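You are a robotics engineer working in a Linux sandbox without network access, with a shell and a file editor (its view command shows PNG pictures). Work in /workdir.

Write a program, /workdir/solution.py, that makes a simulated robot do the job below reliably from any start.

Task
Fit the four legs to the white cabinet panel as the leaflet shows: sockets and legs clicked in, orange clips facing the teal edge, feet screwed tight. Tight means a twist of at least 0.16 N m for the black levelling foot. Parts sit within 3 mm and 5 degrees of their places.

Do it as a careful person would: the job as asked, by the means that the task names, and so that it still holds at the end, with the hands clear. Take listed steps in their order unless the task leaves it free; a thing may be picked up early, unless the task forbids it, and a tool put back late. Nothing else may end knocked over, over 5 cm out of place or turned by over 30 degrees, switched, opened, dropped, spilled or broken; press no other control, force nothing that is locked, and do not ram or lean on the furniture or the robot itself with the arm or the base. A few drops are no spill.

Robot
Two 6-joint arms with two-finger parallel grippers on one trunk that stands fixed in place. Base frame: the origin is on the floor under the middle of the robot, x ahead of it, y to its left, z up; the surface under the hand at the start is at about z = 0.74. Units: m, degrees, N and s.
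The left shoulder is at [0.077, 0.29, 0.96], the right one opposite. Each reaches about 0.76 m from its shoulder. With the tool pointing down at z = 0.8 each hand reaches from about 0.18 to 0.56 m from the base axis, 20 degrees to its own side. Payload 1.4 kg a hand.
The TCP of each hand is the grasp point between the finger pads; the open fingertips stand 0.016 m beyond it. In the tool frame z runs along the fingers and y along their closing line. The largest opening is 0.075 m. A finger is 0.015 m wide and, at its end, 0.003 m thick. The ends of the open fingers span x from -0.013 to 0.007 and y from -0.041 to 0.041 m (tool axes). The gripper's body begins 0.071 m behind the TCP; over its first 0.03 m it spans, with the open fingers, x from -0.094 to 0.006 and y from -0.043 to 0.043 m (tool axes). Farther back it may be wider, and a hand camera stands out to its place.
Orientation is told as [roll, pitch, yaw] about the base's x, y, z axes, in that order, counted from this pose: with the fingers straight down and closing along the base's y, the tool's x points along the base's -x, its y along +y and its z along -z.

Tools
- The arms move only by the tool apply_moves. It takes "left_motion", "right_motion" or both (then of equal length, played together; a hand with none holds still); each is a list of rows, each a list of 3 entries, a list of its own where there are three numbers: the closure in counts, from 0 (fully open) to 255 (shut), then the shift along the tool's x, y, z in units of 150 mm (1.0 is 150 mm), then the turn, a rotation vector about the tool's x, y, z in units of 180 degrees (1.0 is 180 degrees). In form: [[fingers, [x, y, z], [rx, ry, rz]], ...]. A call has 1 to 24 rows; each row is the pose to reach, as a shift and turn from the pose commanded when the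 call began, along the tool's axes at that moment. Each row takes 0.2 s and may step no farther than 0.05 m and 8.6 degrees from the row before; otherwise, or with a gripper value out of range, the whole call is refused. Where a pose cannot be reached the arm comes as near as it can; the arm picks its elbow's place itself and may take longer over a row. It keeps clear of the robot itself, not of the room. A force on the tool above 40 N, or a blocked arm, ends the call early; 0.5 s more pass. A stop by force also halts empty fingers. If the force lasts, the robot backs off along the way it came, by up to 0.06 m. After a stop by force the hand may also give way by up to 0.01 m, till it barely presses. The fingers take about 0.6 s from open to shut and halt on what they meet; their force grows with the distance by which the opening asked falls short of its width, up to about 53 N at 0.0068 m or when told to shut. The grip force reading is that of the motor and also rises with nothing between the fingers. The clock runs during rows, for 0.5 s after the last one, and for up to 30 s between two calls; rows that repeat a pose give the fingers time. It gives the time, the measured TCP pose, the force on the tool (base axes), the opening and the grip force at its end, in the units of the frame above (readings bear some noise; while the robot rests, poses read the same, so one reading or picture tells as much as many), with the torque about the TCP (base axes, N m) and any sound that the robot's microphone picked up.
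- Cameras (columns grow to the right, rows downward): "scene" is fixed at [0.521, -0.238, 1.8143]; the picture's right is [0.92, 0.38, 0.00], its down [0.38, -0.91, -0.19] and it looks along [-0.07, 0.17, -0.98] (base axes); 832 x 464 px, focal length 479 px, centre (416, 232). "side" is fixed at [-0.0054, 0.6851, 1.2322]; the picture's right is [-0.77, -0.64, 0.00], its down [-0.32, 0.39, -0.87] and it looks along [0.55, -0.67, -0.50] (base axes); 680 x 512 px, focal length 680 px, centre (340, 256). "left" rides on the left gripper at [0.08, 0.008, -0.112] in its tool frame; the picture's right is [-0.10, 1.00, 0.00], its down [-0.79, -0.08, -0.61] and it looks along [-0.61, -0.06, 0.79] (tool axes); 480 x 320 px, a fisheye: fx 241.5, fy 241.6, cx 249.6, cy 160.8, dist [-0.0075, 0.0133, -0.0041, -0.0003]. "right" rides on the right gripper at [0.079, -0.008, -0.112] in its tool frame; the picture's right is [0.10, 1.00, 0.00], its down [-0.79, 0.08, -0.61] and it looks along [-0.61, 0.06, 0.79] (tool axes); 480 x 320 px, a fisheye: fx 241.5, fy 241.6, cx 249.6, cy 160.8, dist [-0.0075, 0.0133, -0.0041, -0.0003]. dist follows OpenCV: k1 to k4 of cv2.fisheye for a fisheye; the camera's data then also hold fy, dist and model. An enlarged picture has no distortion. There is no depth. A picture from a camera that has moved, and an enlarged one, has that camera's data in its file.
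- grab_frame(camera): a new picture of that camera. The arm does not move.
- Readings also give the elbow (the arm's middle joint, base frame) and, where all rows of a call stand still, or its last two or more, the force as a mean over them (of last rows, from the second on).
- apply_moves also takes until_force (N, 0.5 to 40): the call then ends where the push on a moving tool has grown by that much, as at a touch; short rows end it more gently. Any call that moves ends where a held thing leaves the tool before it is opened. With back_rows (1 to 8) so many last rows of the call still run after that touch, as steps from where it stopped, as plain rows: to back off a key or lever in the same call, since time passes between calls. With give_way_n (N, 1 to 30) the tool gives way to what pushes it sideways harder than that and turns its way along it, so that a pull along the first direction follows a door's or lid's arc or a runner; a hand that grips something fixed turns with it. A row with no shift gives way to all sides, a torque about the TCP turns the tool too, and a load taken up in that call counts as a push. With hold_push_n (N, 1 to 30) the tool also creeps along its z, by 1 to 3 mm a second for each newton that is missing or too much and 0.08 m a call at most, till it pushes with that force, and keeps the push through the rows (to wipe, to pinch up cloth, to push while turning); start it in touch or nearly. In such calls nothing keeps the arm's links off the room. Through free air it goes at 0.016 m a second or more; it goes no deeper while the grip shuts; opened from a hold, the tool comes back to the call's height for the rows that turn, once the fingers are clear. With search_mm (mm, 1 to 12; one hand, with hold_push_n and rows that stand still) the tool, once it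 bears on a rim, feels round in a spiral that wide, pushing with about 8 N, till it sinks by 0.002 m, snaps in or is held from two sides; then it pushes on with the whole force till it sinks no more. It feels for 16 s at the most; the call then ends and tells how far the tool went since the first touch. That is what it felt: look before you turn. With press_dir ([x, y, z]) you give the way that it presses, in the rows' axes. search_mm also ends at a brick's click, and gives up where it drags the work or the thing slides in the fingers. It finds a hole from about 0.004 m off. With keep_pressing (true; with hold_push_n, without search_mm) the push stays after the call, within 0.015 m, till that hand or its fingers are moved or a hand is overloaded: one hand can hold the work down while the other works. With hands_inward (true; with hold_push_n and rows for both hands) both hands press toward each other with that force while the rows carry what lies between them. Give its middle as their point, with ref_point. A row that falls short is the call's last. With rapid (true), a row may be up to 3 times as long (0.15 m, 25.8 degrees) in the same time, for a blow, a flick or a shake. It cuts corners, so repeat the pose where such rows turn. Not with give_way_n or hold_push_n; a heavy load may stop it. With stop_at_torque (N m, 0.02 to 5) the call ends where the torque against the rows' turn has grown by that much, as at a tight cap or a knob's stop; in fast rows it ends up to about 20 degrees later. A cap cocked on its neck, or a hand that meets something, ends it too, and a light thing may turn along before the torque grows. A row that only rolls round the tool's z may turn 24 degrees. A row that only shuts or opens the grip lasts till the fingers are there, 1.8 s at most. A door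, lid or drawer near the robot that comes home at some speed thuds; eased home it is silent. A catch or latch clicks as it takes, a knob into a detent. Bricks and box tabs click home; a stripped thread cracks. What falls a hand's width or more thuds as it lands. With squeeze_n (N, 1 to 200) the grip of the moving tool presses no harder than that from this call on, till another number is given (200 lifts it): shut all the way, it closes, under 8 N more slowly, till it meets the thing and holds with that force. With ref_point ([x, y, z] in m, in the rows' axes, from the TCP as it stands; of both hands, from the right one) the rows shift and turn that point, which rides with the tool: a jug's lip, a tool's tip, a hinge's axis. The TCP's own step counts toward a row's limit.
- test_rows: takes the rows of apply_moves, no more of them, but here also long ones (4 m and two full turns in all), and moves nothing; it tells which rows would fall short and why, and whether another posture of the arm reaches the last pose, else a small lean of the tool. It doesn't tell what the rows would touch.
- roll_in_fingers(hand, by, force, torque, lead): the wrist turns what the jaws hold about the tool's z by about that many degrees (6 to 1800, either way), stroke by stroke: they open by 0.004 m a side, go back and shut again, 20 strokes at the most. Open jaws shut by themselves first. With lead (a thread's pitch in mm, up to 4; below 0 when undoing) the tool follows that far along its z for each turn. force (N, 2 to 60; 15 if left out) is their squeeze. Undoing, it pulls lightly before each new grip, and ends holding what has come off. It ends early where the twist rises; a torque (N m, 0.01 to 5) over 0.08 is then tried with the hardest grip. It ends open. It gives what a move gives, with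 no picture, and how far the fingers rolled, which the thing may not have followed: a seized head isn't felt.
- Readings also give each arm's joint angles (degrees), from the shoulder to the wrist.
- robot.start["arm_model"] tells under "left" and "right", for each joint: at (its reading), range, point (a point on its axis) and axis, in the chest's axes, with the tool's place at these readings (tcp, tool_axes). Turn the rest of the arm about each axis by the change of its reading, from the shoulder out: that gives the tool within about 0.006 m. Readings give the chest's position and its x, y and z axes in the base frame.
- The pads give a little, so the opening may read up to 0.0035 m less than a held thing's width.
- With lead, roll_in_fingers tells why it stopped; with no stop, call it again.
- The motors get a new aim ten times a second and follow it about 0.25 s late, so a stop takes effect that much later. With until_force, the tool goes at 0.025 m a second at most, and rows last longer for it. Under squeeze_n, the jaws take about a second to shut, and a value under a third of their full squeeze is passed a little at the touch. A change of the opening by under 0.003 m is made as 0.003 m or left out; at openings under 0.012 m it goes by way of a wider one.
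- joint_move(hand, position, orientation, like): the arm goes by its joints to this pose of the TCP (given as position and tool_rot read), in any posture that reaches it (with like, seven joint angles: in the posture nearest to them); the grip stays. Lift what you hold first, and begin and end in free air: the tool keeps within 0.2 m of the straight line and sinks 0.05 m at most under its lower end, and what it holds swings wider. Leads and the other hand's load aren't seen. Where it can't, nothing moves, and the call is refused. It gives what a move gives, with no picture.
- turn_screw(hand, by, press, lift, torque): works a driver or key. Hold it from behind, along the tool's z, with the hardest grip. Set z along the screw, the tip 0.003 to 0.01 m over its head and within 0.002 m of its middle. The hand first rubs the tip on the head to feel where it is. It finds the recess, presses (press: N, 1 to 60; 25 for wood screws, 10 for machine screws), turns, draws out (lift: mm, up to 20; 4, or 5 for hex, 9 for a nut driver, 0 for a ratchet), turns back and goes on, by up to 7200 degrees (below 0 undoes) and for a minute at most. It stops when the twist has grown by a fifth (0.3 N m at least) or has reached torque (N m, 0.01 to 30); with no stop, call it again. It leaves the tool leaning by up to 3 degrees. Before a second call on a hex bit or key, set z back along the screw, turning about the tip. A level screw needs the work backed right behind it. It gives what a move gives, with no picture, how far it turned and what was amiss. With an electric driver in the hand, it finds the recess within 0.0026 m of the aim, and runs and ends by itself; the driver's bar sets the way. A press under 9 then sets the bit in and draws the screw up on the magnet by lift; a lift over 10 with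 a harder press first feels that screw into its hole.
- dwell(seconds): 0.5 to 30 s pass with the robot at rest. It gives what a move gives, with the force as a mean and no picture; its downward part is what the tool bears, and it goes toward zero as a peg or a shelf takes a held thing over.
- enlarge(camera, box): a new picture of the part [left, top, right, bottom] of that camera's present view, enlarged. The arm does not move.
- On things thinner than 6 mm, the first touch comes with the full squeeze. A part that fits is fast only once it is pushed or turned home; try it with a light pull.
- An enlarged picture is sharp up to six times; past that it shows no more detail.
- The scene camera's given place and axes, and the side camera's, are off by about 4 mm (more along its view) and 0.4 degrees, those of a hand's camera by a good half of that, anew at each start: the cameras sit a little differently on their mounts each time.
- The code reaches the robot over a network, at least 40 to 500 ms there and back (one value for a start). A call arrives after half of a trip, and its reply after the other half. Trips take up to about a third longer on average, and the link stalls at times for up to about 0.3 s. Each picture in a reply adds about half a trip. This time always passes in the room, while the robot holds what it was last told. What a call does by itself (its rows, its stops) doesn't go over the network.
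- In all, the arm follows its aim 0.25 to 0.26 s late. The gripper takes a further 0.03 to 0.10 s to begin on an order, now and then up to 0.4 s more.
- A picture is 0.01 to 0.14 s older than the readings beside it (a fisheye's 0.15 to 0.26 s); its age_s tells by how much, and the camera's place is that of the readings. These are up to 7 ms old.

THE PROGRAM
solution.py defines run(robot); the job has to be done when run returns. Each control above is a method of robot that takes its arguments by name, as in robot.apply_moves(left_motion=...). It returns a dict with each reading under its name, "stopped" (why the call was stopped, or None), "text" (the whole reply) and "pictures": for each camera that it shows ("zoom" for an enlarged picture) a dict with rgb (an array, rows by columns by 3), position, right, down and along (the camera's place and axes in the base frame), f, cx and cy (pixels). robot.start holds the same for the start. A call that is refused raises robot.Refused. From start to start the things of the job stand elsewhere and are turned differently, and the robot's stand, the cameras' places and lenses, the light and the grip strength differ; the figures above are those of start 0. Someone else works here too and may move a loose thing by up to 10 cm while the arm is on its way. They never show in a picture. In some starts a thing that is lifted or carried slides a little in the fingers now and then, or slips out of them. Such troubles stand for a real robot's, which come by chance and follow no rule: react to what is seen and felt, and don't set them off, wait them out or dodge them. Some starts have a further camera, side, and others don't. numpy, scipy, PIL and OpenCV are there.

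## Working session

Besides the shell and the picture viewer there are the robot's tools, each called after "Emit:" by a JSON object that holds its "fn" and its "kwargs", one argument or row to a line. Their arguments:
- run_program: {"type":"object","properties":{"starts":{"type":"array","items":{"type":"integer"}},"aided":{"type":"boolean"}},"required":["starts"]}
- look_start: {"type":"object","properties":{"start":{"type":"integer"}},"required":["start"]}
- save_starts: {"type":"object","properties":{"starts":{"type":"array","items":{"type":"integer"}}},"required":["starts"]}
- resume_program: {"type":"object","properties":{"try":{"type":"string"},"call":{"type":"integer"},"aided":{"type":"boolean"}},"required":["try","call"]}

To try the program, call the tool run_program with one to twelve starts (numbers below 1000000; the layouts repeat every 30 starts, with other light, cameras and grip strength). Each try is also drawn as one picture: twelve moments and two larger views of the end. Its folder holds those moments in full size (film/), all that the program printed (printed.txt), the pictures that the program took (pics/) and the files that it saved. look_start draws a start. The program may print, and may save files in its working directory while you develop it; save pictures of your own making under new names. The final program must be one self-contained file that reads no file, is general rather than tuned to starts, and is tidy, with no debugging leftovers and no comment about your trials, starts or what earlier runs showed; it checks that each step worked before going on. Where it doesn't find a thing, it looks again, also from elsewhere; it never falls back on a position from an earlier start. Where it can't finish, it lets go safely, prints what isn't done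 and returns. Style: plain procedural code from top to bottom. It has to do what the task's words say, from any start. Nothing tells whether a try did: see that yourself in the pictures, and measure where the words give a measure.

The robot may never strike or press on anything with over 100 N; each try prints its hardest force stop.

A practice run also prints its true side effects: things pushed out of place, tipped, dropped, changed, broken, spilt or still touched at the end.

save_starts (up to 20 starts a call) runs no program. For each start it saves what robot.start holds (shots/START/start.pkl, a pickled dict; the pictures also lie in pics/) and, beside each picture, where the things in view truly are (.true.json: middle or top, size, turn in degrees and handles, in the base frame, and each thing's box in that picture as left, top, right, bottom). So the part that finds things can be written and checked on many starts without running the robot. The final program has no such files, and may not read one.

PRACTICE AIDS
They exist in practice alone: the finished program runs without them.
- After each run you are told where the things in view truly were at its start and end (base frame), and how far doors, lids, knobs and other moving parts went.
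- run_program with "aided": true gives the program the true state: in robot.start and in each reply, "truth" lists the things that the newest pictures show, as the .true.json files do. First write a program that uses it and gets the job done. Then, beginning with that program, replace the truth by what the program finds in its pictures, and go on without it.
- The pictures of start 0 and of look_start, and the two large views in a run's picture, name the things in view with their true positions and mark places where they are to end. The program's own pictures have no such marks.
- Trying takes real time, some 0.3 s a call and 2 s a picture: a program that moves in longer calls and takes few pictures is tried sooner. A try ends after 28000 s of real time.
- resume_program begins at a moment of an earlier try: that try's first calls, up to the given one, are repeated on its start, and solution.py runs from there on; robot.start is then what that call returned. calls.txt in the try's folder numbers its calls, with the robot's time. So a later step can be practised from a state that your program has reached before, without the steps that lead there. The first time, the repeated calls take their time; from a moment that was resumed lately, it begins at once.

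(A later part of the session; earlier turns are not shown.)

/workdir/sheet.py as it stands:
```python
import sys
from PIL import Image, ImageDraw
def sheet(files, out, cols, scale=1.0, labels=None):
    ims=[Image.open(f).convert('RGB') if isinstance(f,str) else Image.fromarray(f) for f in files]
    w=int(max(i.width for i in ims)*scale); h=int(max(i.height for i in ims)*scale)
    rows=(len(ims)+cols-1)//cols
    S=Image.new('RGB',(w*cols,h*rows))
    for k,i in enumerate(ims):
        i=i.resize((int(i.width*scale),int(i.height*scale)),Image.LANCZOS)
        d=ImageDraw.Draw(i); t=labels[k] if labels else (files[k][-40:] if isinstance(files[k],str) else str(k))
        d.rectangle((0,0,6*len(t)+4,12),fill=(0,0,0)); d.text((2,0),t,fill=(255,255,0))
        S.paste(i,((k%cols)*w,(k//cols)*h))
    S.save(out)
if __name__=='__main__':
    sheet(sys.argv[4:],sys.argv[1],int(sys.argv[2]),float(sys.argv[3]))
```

```bash
cd /workdir && cat src/d_plan.py
```

```text
# ---------------------------------------------------------------- keeping clear

# Balls that stand for a part in the hand: x, y, z, radius.
PART_BALLS = {
    "socket": [(0, 0, 0.02, 0.028)],
    "leg": [(0, 0, z, 0.018) for z in (0.012, 0.037, 0.063, 0.088)],
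    "clip": [(0, 0, 0.008, 0.023), (0.036, -0.015, 0.008, 0.012), (0.036, 0.015, 0.008, 0.012)],
    "foot": [(0, 0, 0.02, 0.028)],
}
# Balls along the arm: the link, then x, y, z, radius.
ARM_BALLS = np.array([(2, 0, 0, 0.1, 0.045), (2, 0, 0, 0.18, 0.042), (3, 0, 0, 0, 0.042), (4, 0, 0, 0, 0.04),
                      (4, -0.036, 0, 0, 0.032), (5, 0, 0, 0.04, 0.035)])


def hand_balls(gap):
    """Balls that fill the gripper and its camera: x, y, z in the tool frame, radius, and the room it should have."""
    balls = []
    for count, z in enumerate((0.0145, 0.006, -0.006, -0.02, -0.036, -0.05), 2):
        radius = np.interp(z, (-0.055, 0.016), (0.011, 0.0015))
        front = np.interp(z, (-0.052, 0.016), (-0.094, -0.007))
        balls += [(x, side * (gap / 2 + radius), z, radius, 0.0042 - 0.08 * z)
                  for x in np.linspace(front + 1.4 * radius, 0.006 - radius, count) for side in (-1, 1)]
    balls += [(x, side * (gap / 2 + 0.013), -0.06, 0.012, 0.008) for x in np.linspace(-0.083, -0.005, 6)
              for side in (-1, 1)]
    balls += [(x, y, -0.077, 0.016, 0.009) for x in (-0.08, -0.056, -0.032, -0.008) for y in (-0.029, 0, 0.029)]
    balls += [(x, y, -0.1, 0.016, 0.011) for x in (-0.08, -0.044, -0.008) for y in (-0.029, 0.029)]
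    balls += [(x, 0, -0.125, 0.013, 0.01) for x in (0.01, 0.033, 0.056)]
    housing = box_corners((-0.008, -0.016, -0.008, 0.008, 0.016, 0.008))
    camera = carry(shift(0.086, 0, -0.117) @ spin("y", -CAMERA_TILT), housing)
    return np.array(balls + [(*corner, 0.006, 0.009) for corner in camera])


def obstacles(part=None):
    """All things but this part, which may be one that is only thought to be elsewhere."""
    own = part and part.get("was", part)
    return [thing for thing in JOB["fixtures"] + JOB["loose"] + JOB["fitted"] + [JOB["panel"]] if thing is not own]


def distance_to(things, points):
    """How far each point is from the nearest of the things, up to 0.1 m."""
    flat = points.reshape(-1, 3)
    nearest = np.full(len(flat), 0.1)
    for thing in things:
        hull = carry(thing["pose"], hull_points(thing["kind"]))
        near = np.arange(len(flat))
        for axis in (2, 1, 0):
            values = flat[near, axis]
            near = near[(values > hull[:, axis].min() - 0.07) & (values < hull[:, axis].max() + 0.07)]
        if len(near):
            local = carry(inverse(thing["pose"]), flat[near])
            nearest[near] = np.minimum(nearest[near], distance(thing["kind"], local))
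    return nearest.reshape(points.shape[:-1])


def in_sight(eye, points):
    """Which of the points nothing hides from the eye."""
    hits = [first_hit(thing["kind"], carry(inverse(thing["pose"]), eye), unit(points - eye) @ thing["pose"][:3, :3])
            for thing in JOB["fixtures"] + JOB["fitted"]]
    return np.min(np.where(np.greater(hits, 0), hits, np.inf), 0) > length(points - eye) - 0.005


def ball_places(frames, balls):
    """Where these balls of the hand and those of the arm lie, for each set of frames."""
    arm = [carry(frames[:, int(ball[0])], ball[1:4])[:, None] for ball in ARM_BALLS]
    return np.concatenate([carry(frames[:, 6], balls[:, :3])] + arm, 1)


def clearances(hand, q, balls, things):
    """For each row of motor angles, the room round each of these balls and of the arm's, and what it should be.

    The robot guards its own body by the motors' angles, wherever the hand truly is, so both count there.
    """
    frames = true_links(hand, q)
    points = ball_places(frames, balls)
    room = np.minimum(distance_to(things, points), distance_to(BODY, ball_places(links(hand, q), balls)) - 0.003)
    for link, size in ((1, UPPER_ARM), (2, FOREARM)):
        local = carry(inverse(frames[:, link]), points[:, :len(balls)])
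        local[..., 2] -= np.clip(local[..., 2], 0, size)
        room[:, :len(balls)] = np.minimum(room[:, :len(balls)], length(local) - 0.042)
    return room - np.append(balls[:, 3], ARM_BALLS[:, 4]), np.append(balls[:, 4], [0.012] * len(ARM_BALLS))


def raised(tool, up, back):
    """A tool pose, raised and drawn back along the fingers."""
    return shift(z=up) @ tool @ shift(z=-back)


def rate(hand, tools, gap, things, ways=((0, 0),), costs=0.0):
    """Add to the costs of tool poses for tight places, tight joints, a straight elbow and a wrist bent square.

    Each pose is tried raised and drawn back along the fingers by each pair of lengths in ways; inf rules it out.
    """
    flat = tools.reshape(-1, 4, 4)
    worst = np.where(np.isfinite(costs) & (tools[..., 2, 2] < 0.2), 0, np.inf).ravel()
    for way in ways:
        alive = np.flatnonzero(np.isfinite(worst))
        q = motor_angles(hand, raised(flat[alive], *way))
        worst[alive[slack(q) < 0]] = np.inf
        alive, q = alive[slack(q) >= 0], q[slack(q) >= 0]
        room, wanted = clearances(hand, q, hand_balls(gap), things)
        ease = (room / wanted).min(1)
        cost = 6 * np.maximum(1.3 - ease, 0) ** 2 + 2 * np.maximum(1 - slack(q) / (12 * DEG), 0) ** 2
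        cost += 3 * np.maximum(1 - (q[:, 2] - JOINT_LOW[2]) / (30 * DEG), 0) ** 2
        cost += np.maximum(np.abs(q[:, 4]) / (20 * DEG) - 3, 0) ** 2
        fits = (room > (0.4 - 0.04 * JOB["setbacks"]) * wanted - 0.0008).all(1)
        worst[alive] = np.maximum(worst[alive], np.where(fits, cost, np.inf))
    return costs + worst.reshape(tools.shape[:-2])


def route(hand, start, goal, gap, held, margin=0.025):
    """Waypoints from start to goal (motor angles) that keep the margin from all things, or None."""
    balls, things = hand_balls(gap), obstacles()
    if held:
        extra = np.array(PART_BALLS[held["kind"]])
        balls = np.vstack([balls, np.c_[carry(held["grip"], extra[:, :3]), extra[:, 3], extra[:, 3]]])
    ends = np.array([start, goal])
    at_ends = clearances(hand, ends, balls, things)[0].min(1)

    def is_clear(q):
        moved = vector_of((inverse(links(hand, ends)[:, None, 6]) @ links(hand, q)[:, 6]).reshape(-1, 4, 4))
        away = (length(moved[:, :3]) + 0.1 * length(moved[:, 3:])).reshape(2, -1)
        need = np.minimum((at_ends[:, None] - 0.002 + 0.15 * away).min(0), margin)
        return clearances(hand, q, balls, things)[0].min(1) > need

    known = {}

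    def is_open(first, second):
        key = first.tobytes() + second.tobytes()
        if key not in known:
            known[key] = is_clear(np.linspace(first, second, int(np.abs(second - first).max() / 0.04) + 4)[1:-1]).all()
        return known[key]

    if is_open(start, goal):
        return [goal]
    vias = [start + share * (goal - start) - (0, back, fold, 0, 0, 0) for share in (0, 0.15, 0.5, 0.85, 1)
            for back in (0.12, 0.25, 0.45, 0.7) for fold in (-0.25, 0, 0.15)]
    vias = np.vstack([vias, ends.repeat(40, 0) + JOB["chance"].normal((0, -0.2, 0, 0, 0, 0), 0.2, (80, 6))])
    vias = vias[slack(vias) > 0]
    vias = vias[is_clear(vias)]
    weights = np.array([1, 1, 1, 0.5, 0.4, 0.25])
    lengths = length((vias - start) * weights)[:, None] + length((vias[:, None] - vias) * weights) + length(
        (vias - goal) * weights) - 0.15 * np.eye(len(vias))
    for first, second in zip(*np.unravel_index(np.argsort(lengths, axis=None), lengths.shape)):
        way = [start, vias[first], vias[second], goal]
        if all(is_open(way[k], way[k + 1]) for k in (0, 2, 1)):
            return way[1:]
        if len(known) > 400:
            break
    return None


# ---------------------------------------------------------------- choosing grips

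WIDTH = {"socket": 0.044, "leg": 0.032, "clip": 0.044, "foot": 0.0556}
OPENING = {"socket": 0.060, "leg": 0.041, "clip": 0.060, "foot": 0.072}
# Bottom up, a socket is gripped like a foot, and a foot like a socket.
TWIN = {"socket": "foot", "foot": "socket"}
# Heights of a part's lower end over the panel: where it meets its hole or leg, and where it then comes to rest.
RIM = {"socket": 0.0, "leg": 0.028, "clip": 0.105, "foot": 0.105}
SEAT = {"socket": -0.012, "leg": 0.005, "clip": 0.028, "foot": 0.096}
HOVER, DRAG, ROLL = 0.045, 0.055, 0.032


def grips(kind, awkward=False):
    """Tool poses in a part's frame, by the turn about its axis and the style of grip, and what each costs.

    A style is a tilt from the axis, a height on it, and how far the tool stays short of it. A leg that the
    hand's camera sees end on hides its own lower end.
    """
    styles = []
    for tilt in np.arange(-90, 91, 3.75 if awkward and kind != "leg" else 7.5) * DEG:
        tip = 0.008 * np.cos(tilt) + 0.007 * abs(np.sin(tilt))
        height, short = {"socket": (0.02 + tip, 0.008), "clip": (0.004 + tip, 0.008), "foot": (0.029, 0.004),
                         "leg": (0.078, 0.007)}[kind]
        end_on = np.exp(-((tilt + CAMERA_TILT) / (14 * DEG)) ** 2)
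        styles.append((tilt, height, short, 4 * end_on if kind == "leg" else 0.6 * tilt**2))
        if awkward and kind != "leg" and abs(tilt) > 30 * DEG:
            styles.append((tilt, height, 0.013, 2 + 0.6 * tilt**2))
    if awkward and kind == "leg":
        styles += [(side * tilt * DEG, height, short, 300 * (short - 0.007) + 1)
                   for side in (-1, 1) for tilt in range(45, 150, 15)
                   for height in (0.015, 0.05, 0.085) for short in (0.007, 0.011, 0.0145, 0.0175, 0.02)]
    tilt, height, short, costs = np.array(styles).T
    azimuth = np.arange(0, 360, 7.5 if awkward else 10)[:, None] * DEG
    tools = shift(z=height) @ spin("z", azimuth) @ pointing(0, tilt) @ shift(z=-short)
    balls = hand_balls(WIDTH[kind] + 0.005)
    tried = tools if kind == "clip" else tools[:1]
    fits = (distance(kind, carry(tried, balls[:, :3])) - balls[:, 3]).min(-1) > 0.0015
    return tools, np.where(fits, costs, np.inf) + 0 * azimuth


def is_upturned(part):
    return part["kind"] in TWIN and tilt_of(part["pose"]) > 125


def grips_on(part, awkward):
    """The grips that suit a part the way it lies."""
    if not is_upturned(part):
        return grips(part["kind"], awkward)
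    tools, costs = grips(TWIN[part["kind"]], awkward)
    return shift(z=0.04) @ spin("x", np.pi) @ tools, np.where(tools[..., 2, 2] < -0.4, costs, np.inf)


def gripped_as(kind, tools):
    """The kind whose width and opening go with these tool poses in a part's frame."""
    return TWIN[kind] if kind in TWIN and tools[..., 2, 2].mean() > 0.25 else kind


def seat(kind, hole):
    return JOB["panel"]["pose"] @ shift(*HOLES[hole]) @ shift(z=SEAT[kind])


def strain(hand, tools, force):
    """The cost of pressing down with that force, by how far the soft joints have to be wound up.

    The robot refuses an aim that lies in its own body, even if the hand never gets there.
    """
    wound = motor_angles(hand, tools, -force * UP)
    cost = (np.abs(wound - motor_angles(hand, tools)).max(-1) / (13 * DEG)) ** 4
    room = clearances(hand, wound.reshape(-1, 6), hand_balls(0.04)[-35:], [])[0].min(1).reshape(cost.shape)
    return np.where((slack(wound) > -2 * DEG) & (room > 0.008), np.minimum(cost, 4), 5)


def placing_costs(hand, kind, hole, tools, costs=0.0):
    """The costs of putting a part in at this hole, for tool poses given in its frame."""
    tools, top = seat(kind, hole) @ tools, RIM[kind] - SEAT[kind] + 0.03
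    ways = [(up, 0) for up in np.linspace(0, top, int(top / 0.03) + 2)]
    costs = rate(hand, tools, OPENING[kind], obstacles(), ways, costs)
    return costs + (strain(hand, tools, 24) if kind == "socket" else 1 - tools[..., 2, 2] ** 2)


def way_out(kind):
    """The steps in lifting a part, each up and back along the fingers. A socket may stand in a rack."""
    return (0.018, 0) if kind == "socket" else (0.009, 0.012), (0.018, 0.03)


def picking_costs(hand, part, tools, costs=0.0, more_things=()):
    """The costs of taking a part up or putting it down, for tool poses given in its frame."""
    gap, things = OPENING[gripped_as(part["kind"], tools)], [*obstacles(part), *more_things]
    tools = part["pose"] @ tools
    costs = np.where(tools[..., 2, 2] < -0.4, costs, np.inf)
    costs = rate(hand, tools, gap, things + [part], ((0, 0), (0, 0.02), (0, HOVER)), costs)
    return np.maximum(costs, rate(hand, tools, gap, things, way_out(part["kind"]), usable(costs)))


def usable(costs):
    return np.where(np.isinf(costs), np.inf, 0.0)


def turned_freely(kind, costs):
    """A round part may be put down with any turn about its axis; a clip should have leeway to either side."""
    if kind == "clip":
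        return costs + np.isinf(np.roll(costs, 1, 0)) + np.isinf(np.roll(costs, -1, 0))
    return costs.min(0)


def free_spots(part):
    """The part in poses in which it could be put down for a new grip, at the roomiest spots near the arms."""
    kind = part["kind"]
    points = np.stack(np.meshgrid(np.arange(0.26, 0.62, 0.02), np.arange(-0.5, 0.5, 0.02), TABLE + 0.02), -1)
    points = points.reshape(-1, 3)[on_table(points.reshape(-1, 3), 0.07)]
    on_panel = np.abs(carry(inverse(JOB["panel"]["pose"]), points)[:, :2] / (0.06, 0.09)).max(1) < 1
    things = [thing for thing in obstacles(part) if thing["kind"] not in ("table", "panel")]
    room = np.where(on_panel, distance_to(things, points + 0.02 * UP), distance_to(things + [JOB["panel"]], points))
    merits = np.where(room > (0.058 if kind == "leg" else 0.046), np.minimum(room, 0.07), -np.inf)
    merits -= 0.05 * length(points[:, :2] - (0.38, 0)) + JOB["chance"].uniform(0, 0.005, len(points))
    spots = []
    while np.isfinite(merits.max()) and len(spots) < 6:
        spots.append(points[merits.argmax()])
        merits[length(points - spots[-1]) < 0.08] = -np.inf
    tilts = (90,) if kind == "leg" else [tilt for tilt in RESTS[kind] if tilt < tilt_of(part["pose"]) + 20]
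    return [{"kind": kind, "pose": resting(kind, spot, tilt, azimuth * DEG)} for spot in spots for tilt in tilts
            for azimuth in (range(0, 360, 45) if tilt or kind == "clip" else [0])]


def best_of(costs):
    """The least of the costs, with a little chance in it so that a second try goes another way, and its index."""
    costs = costs + JOB["chance"].uniform(0, 0.02 + 0.3 * JOB["setbacks"], costs.shape)
    return costs.min(), np.unravel_index(costs.argmin(), costs.shape)


def doubt_of(part):
    """The cost of a part that showed badly, or that has been missed at this place before."""
    misses = sum(length(middle(part["kind"], part["pose"]) - point) < 0.02 for point in JOB["misses"])
    return 2.4 * misses + 2.7 * (part.get("merit", 99) < 30)


def pick_options(parts, awkward):
    """Each hand on each of the parts, with the costs of its grips."""
    options = [(hand, part, picking_costs(hand, part, *grips_on(part, awkward)) + doubt_of(part))
               for part in parts for hand in HANDS]
    return [option for option in options if np.isfinite(option[2]).any()]


def staging_plans(options, placing):
    """Plans to put one of the parts down where a better grip can be had; placing holds the costs from then on."""
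    plans = []
    for hand in HANDS:
        mine = [option for option in options if option[0] == hand]
        if not mine:
            continue
        kind = mine[0][1]["kind"]
        (tools, costs), (plain_tools, plain_costs) = grips_on(mine[0][1], True), grips(kind)
        easiest = turned_freely(kind, np.min([option[2] for option in mine], 0))
        for spot in free_spots(mine[0][1]):
            level = np.abs((spot["pose"] @ tools)[..., 2, 1]) < (0.1 if tilt_of(spot["pose"]) > 60 else 0.5)
            worthwhile = level & (easiest < easiest.min() + 4)
            putting = turned_freely(kind, picking_costs(hand, spot, tools, np.where(worthwhile, 0, np.inf)))
            if np.isfinite(putting).any():
                onward = min(picking_costs(other, spot, plain_tools, plain_costs + placing[other]).min()
                             for other in HANDS)
                onward = 4 + min(onward, 30 + tilt_of(spot["pose"]) / 10)
                plans += [{"cost": best_of(picking + putting + onward)[0], "hand": hand, "part": part, "tools": tools,
                           "costs": costs + putting, "spot": spot} for _, part, picking in mine]
    return plans


def hardship(part, more_things=()):
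    """The cost of the easiest grip in which a part can be taken up."""
    return min(picking_costs(hand, part, *grips_on(part, True), more_things).min() for hand in HANDS)


def remoteness(part):
    """The cost of a part's place, by its distance from the shoulders and the grips that it leaves."""
    reach = min(length(middle(part["kind"], part["pose"]) - SHOULDER[hand]) for hand in HANDS)
    return 60 * max(reach - 0.6, 0) + min(hardship(part), 12)


def drag_ways(part):
    """The best strokes by which to draw a part to a better place, with their costs. A leg goes along or across."""
    kind, axis, present = part["kind"], part["pose"][:3, 2], remoteness(part)
    things = [thing for thing in obstacles(part) if thing["kind"] != "table"]
    strokes = np.vstack([circle(DRAG, 0, 4), circle(ROLL, 0, 2)]) if kind == "leg" else circle(DRAG, 0, 12)
    ways = []
    for stroke in carry(spin("z", np.arctan2(axis[1], axis[0]) + np.pi / 2), strokes):
        halfway, moved = (dict(part, pose=shift(*share * stroke) @ part["pose"], was=part) for share in (0.5, 1))
        end, cost = middle(kind, moved["pose"]), remoteness(moved)
        room = distance_to(things, np.array([outline(halfway), outline(moved)])).min()
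        if on_table(end, 0.025) and cost < present:
            ways.append((cost + 250 * max(0.012 - room, 0) + 2 * ~in_sight(JOB["scene_eye"], end[None])[0], stroke))
    return sorted(ways, key=lambda way: way[0])[:4]


def fingertip_poses(tips):
    """Tool poses, turned at random, with the lowest corner of the shut fingertips at these points, and that corner."""
    turns = JOB["chance"].uniform((-180, 0, -180), (180, 68, 180), (len(tips), 3)).T * DEG
    tools = shift(*tips.T) @ pointing(*turns[:2]) @ spin("z", turns[2])
    corners = FINGERTIP[carry(tools, FINGERTIP)[..., 2].argmin(1)]
    return tools @ shift(*-corners.T), corners


def drag_plans(part):
    """Plans to draw a part out of an awkward place with shut fingertips: in a clip, on a foot, behind the rest.

    A short stroke on top of a leg rolls it.
    """
    kind, things, plans = part["kind"], obstacles(part), []
    centre, top = middle(kind, part["pose"]), outline(part)[:, 2].max()
    if kind == "leg" and not 60 < tilt_of(part["pose"]) < 120:
        return []
    for way_cost, stroke in drag_ways(part):
        way = unit(stroke)
        on_top = length(stroke) < DRAG - 0.001 or kind == "foot" and abs(part["pose"][2, 2]) > 0.9
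        back = ((centre - outline(part)) @ way).max()
        behind = (0.003, 0.007) if on_top else (0, 0.012) if kind == "clip" else (back, back + 0.022)
        heights = (top + 0.004,) * 2 if on_top else (support(centre)[0] + 0.003, centre[2] + 0.003)
        tips = centre - way * JOB["chance"].uniform(*behind, (40000, 1))
        tips[:, 2] = JOB["chance"].uniform(*heights, len(tips))
        tools, corners = fingertip_poses(tips)
        near = (0.005, 0.012) if on_top else (0.03, 0)
        nearer = shift(*way * (0 if on_top or kind == "clip" else 0.005))
        for hand in HANDS:
            costs = rate(hand, tools, 0, things + [part], ((0, 0), np.divide(near, 2), near, (0.02, HOVER)),
                         np.arccos(-tools[:, 2, 2]) ** 2 + 150 * (tips[:, 2] - tips[:, 2].min()))
            for change, others in ((nearer, things + [part]), (shift(*stroke), things)):
                costs = rate(hand, change @ tools, 0, others, ((0, 0), near), costs)
            if np.isfinite(costs).any():
                cost, index = best_of(costs)
                plans.append({"cost": 10 + (way_cost + cost) / 2, "hand": hand, "part": part, "tool": tools[index],
                              "stroke": stroke, "near": near, "fingertip": corners[index] if on_top else None})
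    return plans


def clip_touches(side):
    """Tool poses in a clip's frame in which the shut fingers just touch that end of its plate, and their costs.

    From a good pose they would touch it at much the same turn even if they were a little off.
    """
    tools = fingertip_poses(JOB["chance"].uniform((0.03, 0, -0.002), (0.05, 0, 0.008), (12000, 3)))[0]
    rims = [FINGERTIP[[0, 1, 3, 2]] * (1, 1 + 90 * back, 1) - np.outer((1.2, 1.2, 0, 0), (back, 0, 0)) - back * UP
            for back in np.arange(0, 0.02, 0.002)]
    skin = np.concatenate([np.linspace(rim, np.roll(rim, 1, 0), 6)[1:] for rim in rims]).reshape(-1, 3)
    points, touches = carry(tools, skin), []
    for offset in circle(0.003, 0, 6)[:, (0, 2, 1)]:
        x, y, z = np.moveaxis(points + offset, -1, 0)
        plate = np.interp(np.hypot(x, y), (0.0365, 0.0385, 0.0422, 0.0457), (9.5, 20.8, 31.4, 28.8), right=-180) * DEG
        touches.append(np.where((z > 0) & (z < HEIGHT["clip"]), side * np.arctan2(y, x) - plate, np.pi).min(1))
    spread = np.std(touches, 0) / DEG
    good = (spread < 2.5) & (np.max(touches, 0) < 0)
    return spin("z", -side * np.mean(touches, 0)[good]) @ tools[good], spread[good]


def plans_for(parts, kind, hole):
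    """Plans for getting one of these parts to the hole, or at least nearer to it."""
    plans, placing = [], {}

    def least():
        return min((plan["cost"] for plan in plans), default=np.inf)

    for awkward in (False, True):
        if least() < 7:
            break
        tools, costs = grips(kind, awkward)
        options = pick_options([part for part in parts if not is_upturned(part)], awkward)
        if awkward and kind == "leg":
            break
        placing[awkward] = {hand: turned_freely(kind, placing_costs(hand, kind, hole, tools, usable(costs)))
                            for hand in HANDS}
        for hand, part, picking in options:
            way = length(part["pose"][:2, 3] - seat(kind, hole)[:2, 3])
            plans.append({"cost": best_of(picking + placing[awkward][hand] + way)[0], "hand": hand, "part": part,
                          "tools": tools, "costs": costs + placing[awkward][hand]})
    if least() > 7:
        plans += staging_plans(options, placing[False])
        plans += staging_plans(pick_options(filter(is_upturned, parts), True), placing[False])
    if least() > 12:
        plans += [plan for part in parts for plan in drag_plans(part)]
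    return [plan for plan in plans if np.isfinite(plan["cost"])]


def choose(kind, hole):
    """The best plan for this hole, or None. The part that would be the hardest to get at later on goes first."""
    parts = [part for part in JOB["loose"] if part["kind"] == kind]
    later = [{"kind": kind, "pose": seat(kind, other)} for other in range(len(HOLES))]
    ranks = [(hardship(part, later), part) for part in parts if doubt_of(part) < 5 and JOB["setbacks"] < 6]
    for group in [[part] for rank, part in sorted(ranks, key=lambda entry: -entry[0]) if rank > 5] + [parts]:
        plans = plans_for(group, kind, hole)
        if plans:
            return min(plans, key=lambda plan: plan["cost"])
    return None
```

```bash
cd /workdir && cat runs/071_start260/printed.txt | head -60; echo ------; cat runs/071_start261/printed.txt | head -40; cat t76.py; cat t77.py; cat t73.py; ls runs/071_start260 | head
```

```text
Setback: the right hand is held up.
Setback: the right hand is held up.
Setback: the right hand is held up.
Setback: the right hand is held up.
Setback: the leg is not where it was.
Setback: the leg is not where it was.
Setback: the leg is not where it was.
Setback: the leg is not where it was.
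Setback: the leg is not where it was.
Not done: the leg at hole 1, the leg at hole 0, the leg at hole 3, the leg at hole 2, the clip at hole 3, the clip at hole 2, the foot at hole 1, the foot at hole 0, the foot at hole 3, the foot at hole 2
------
Setback: the fingers missed the socket.
Setback: the fingers missed the socket.
Setback: no socket can be reached.
Setback: no socket can be reached.
Setback: no socket can be reached.
Setback: no socket can be reached.
Setback: no socket can be reached.
Setback: no socket can be reached.
Setback: no socket can be reached.
Not done: the socket at hole 2, the leg at hole 1, the leg at hole 3, the leg at hole 0, the leg at hole 2, the clip at hole 3, the clip at hole 2, the foot at hole 1, the foot at hole 3, the foot at hole 0, the foot at hole 2
import sys,re
for run in sys.argv[1:]:
    L=[l.split() for l in open('runs/%s/calls.txt'%run)]
    s=''
    for l in L:
        s+={'apply_moves':'a','enlarge':'e','dwell':'d','joint_move':'J','grab_frame':'\n%s G'%l[0]}.get(l[3],'?')
    print(run); print('\n'.join(re.sub(r'a{6,}',lambda m:'(%d)'%len(m.group()),x)[:150] for x in s.split('\n')))
import sys,glob,re
from sheet import sheet
from PIL import Image
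import numpy as np
# run lo hi (calls): pictures taken by those calls
out=[];lab=[]
for spec in sys.argv[1:]:
    run,*cs=spec.split(':')
    calls=[int(l.split()[0]) for l in open('runs/%s/calls.txt'%run) if l.split()[3] in('enlarge','grab_frame')]
    fs=[f for f in sorted(glob.glob('runs/%s/pics/*.png'%run),key=lambda p:int(re.findall(r'/(\d+)_',p)[-1])) if ('zoom' in f or 'scene' in f) and '/000_' not in f]
    assert len(fs)==len(calls),(len(fs),len(calls))
    for c in cs:
        lo,hi=map(int,(c.split('-')*2)[:2]) if '-' not in c else map(int,c.split('-'))
        for k,f in zip(calls,fs):
            if lo<=k<=hi:
                i=Image.open(f).convert('RGB'); i.thumbnail((400,400)); out.append(np.array(i)); lab.append('%s c%d %s'%(run[-3:],k,f.split('/')[-1][:-4]))
sheet(out,'o.png',5,1.0,lab)
import sys,glob,re
exec(open('t70.py').read().split("if __name__")[0])
run,lo,hi=sys.argv[1],int(sys.argv[2]),int(sys.argv[3])
ps=sorted(glob.glob('runs/%s/pics/*_scene.png'%run),key=lambda p:int(re.findall(r'(\d+)_scene',p)[0]))[lo:hi]
ims=[]
for p in ps:
    v=loadview(p[:-4]); px=project(v,np.array([(x,y,0.75) for x in(0.2,0.75) for y in(-0.42,0.45)]))
    l,h=np.maximum(px.min(0),0).astype(int),px.max(0).astype(int)
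    ims.append(cv2.resize(v['rgb'].astype(np.uint8)[l[1]:h[1],l[0]:h[0]],None,fx=420/(h[0]-l[0]),fy=420/(h[0]-l[0]),interpolation=cv2.INTER_CUBIC))
sheet(ims,'o.png',4,1.0,[p[-14:] for p in ps])
calls.txt
film
film.png
pics
printed.txt
solution.py
```

```bash
cd /workdir && python3 t76.py 071_start260 071_start261; head -3 runs/071_start260/calls.txt; ls runs/071_start260/film
```

```text
071_start260
JJ
3 GeeaadeaddeaadeaadeadeadeadeadeadeadeaaJaadeadeadeadeadeadeadeadeadeadeaJ
76 Geeaadae(9)eadee(25)J
124 Geeadae(9)eadee(37)J
183 Geeaadeaaaaaeaadee(13)J
215 Geeadeaaaaaeadee(21)J
253 Geeaade(8)eadee(32)dee(9)dee(9)dee(11)J
344 GeeadeaJ
352 GeeadeaJ
360 GeeaadeaJaaadeadeadeadeaadeaadeadeaJaadeadeaaJadeaaddeaadeaddeaadeadeaJaadeaaJadaeaJ
444 GeeaddeaJ
453 GeeadeaJ
461 Gee
071_start261
JJ
3 GeeeeaadeadeadeadeadeadeadeadeadeadeaJaadeadeadeadeadeadeadeadeadeadeaJ
74 Geeeeadaeaaaaaeadee(13)J
107 Geeeeadae(9)eadee(9)J
140 Geeeeade(8)eaadee(10)J
173 Geeeeaade(10)J
193 Geeeeaade(9)J
212 Geeee
217 Geeee
222 Geeee
227 Geeee
232 Geeee
237 Geeee
242 Geeee
247 Geeee
1 1.9 s joint_move
2 4.0 s joint_move
3 4.0 s grab_frame
00_0s.png
01_40s.png
02_86s.png
03_146s.png
04_205s.png
05_274s.png
06_378s.png
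07_481s.png
08_619s.png
09_726s.png
10_845s.png
11_879s.png
```

View /workdir/runs/071_start260/film.png

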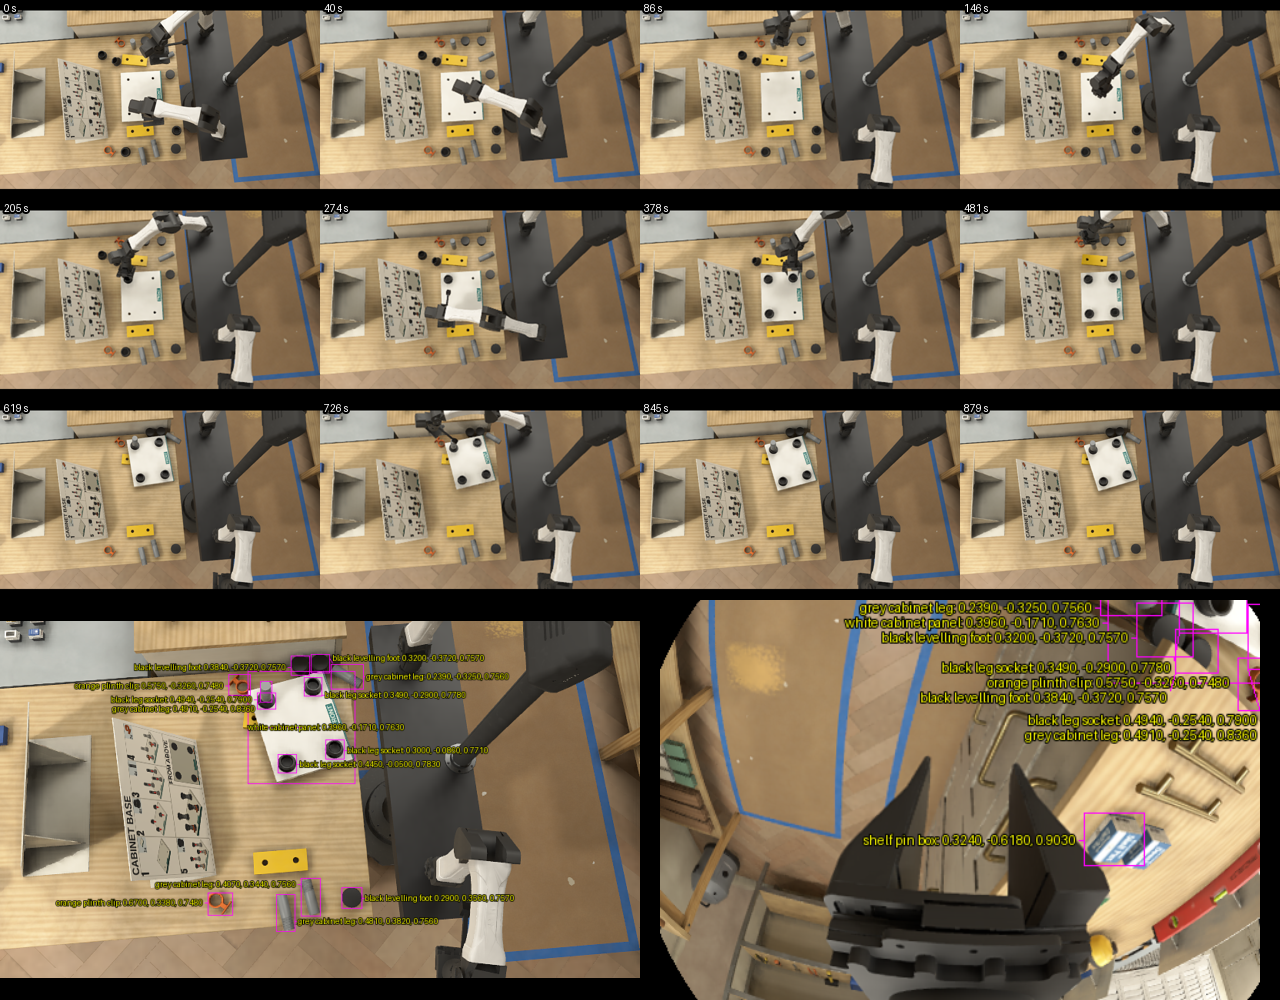

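```bash
cd /workdir && python3 t77.py 071_start260:256-344; sed -n 253,345p runs/071_start260/calls.txt | awk '{printf "%s:%s:%s ", $1,$2,substr($4,1,1)} END{print ""}'
```

```text
253:456.1:g 254:458.3:e 255:458.4:e 256:465.5:a 257:470.0:a 258:471.1:d 259:471.2:e 260:473.3:a 261:474.9:a 262:476.5:a 263:478.1:a 264:479.7:a 265:481.3:a 266:482.9:a 267:484.5:a 268:484.6:e 269:489.0:a 270:490.1:d 271:490.2:e 272:491.0:e 273:492.9:a 274:494.5:a 275:495.9:a 276:497.5:a 277:498.9:a 278:500.1:a 279:501.7:a 280:503.3:a 281:504.9:a 282:506.4:a 283:508.0:a 284:509.4:a 285:511.0:a 286:512.4:a 287:513.6:a 288:515.2:a 289:517.0:a 290:518.4:a 291:520.0:a 292:521.4:a 293:522.6:a 294:524.2:a 295:525.8:a 296:527.4:a 297:529.1:a 298:530.7:a 299:532.3:a 300:533.9:a 301:535.5:a 302:536.7:a 303:538.5:a 304:544.1:a 305:545.2:d 306:545.2:e 307:546.1:e 308:552.5:a 309:554.1:a 310:555.7:a 311:557.3:a 312:558.9:a 313:560.5:a 314:562.1:a 315:563.7:a 316:565.7:a 317:566.8:d 318:566.8:e 319:567.6:e 320:574.2:a 321:575.8:a 322:577.4:a 323:579.0:a 324:580.6:a 325:582.1:a 326:583.7:a 327:585.3:a 328:590.4:a 329:591.5:d 330:591.7:e 331:592.4:e 332:597.9:a 333:599.5:a 334:601.1:a 335:602.9:a 336:604.5:a 337:606.1:a 338:607.7:a 339:609.3:a 340:611.5:a 341:612.9:a 342:617.9:a 343:618.6:j 344:618.7:g 345:620.5:e 
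```

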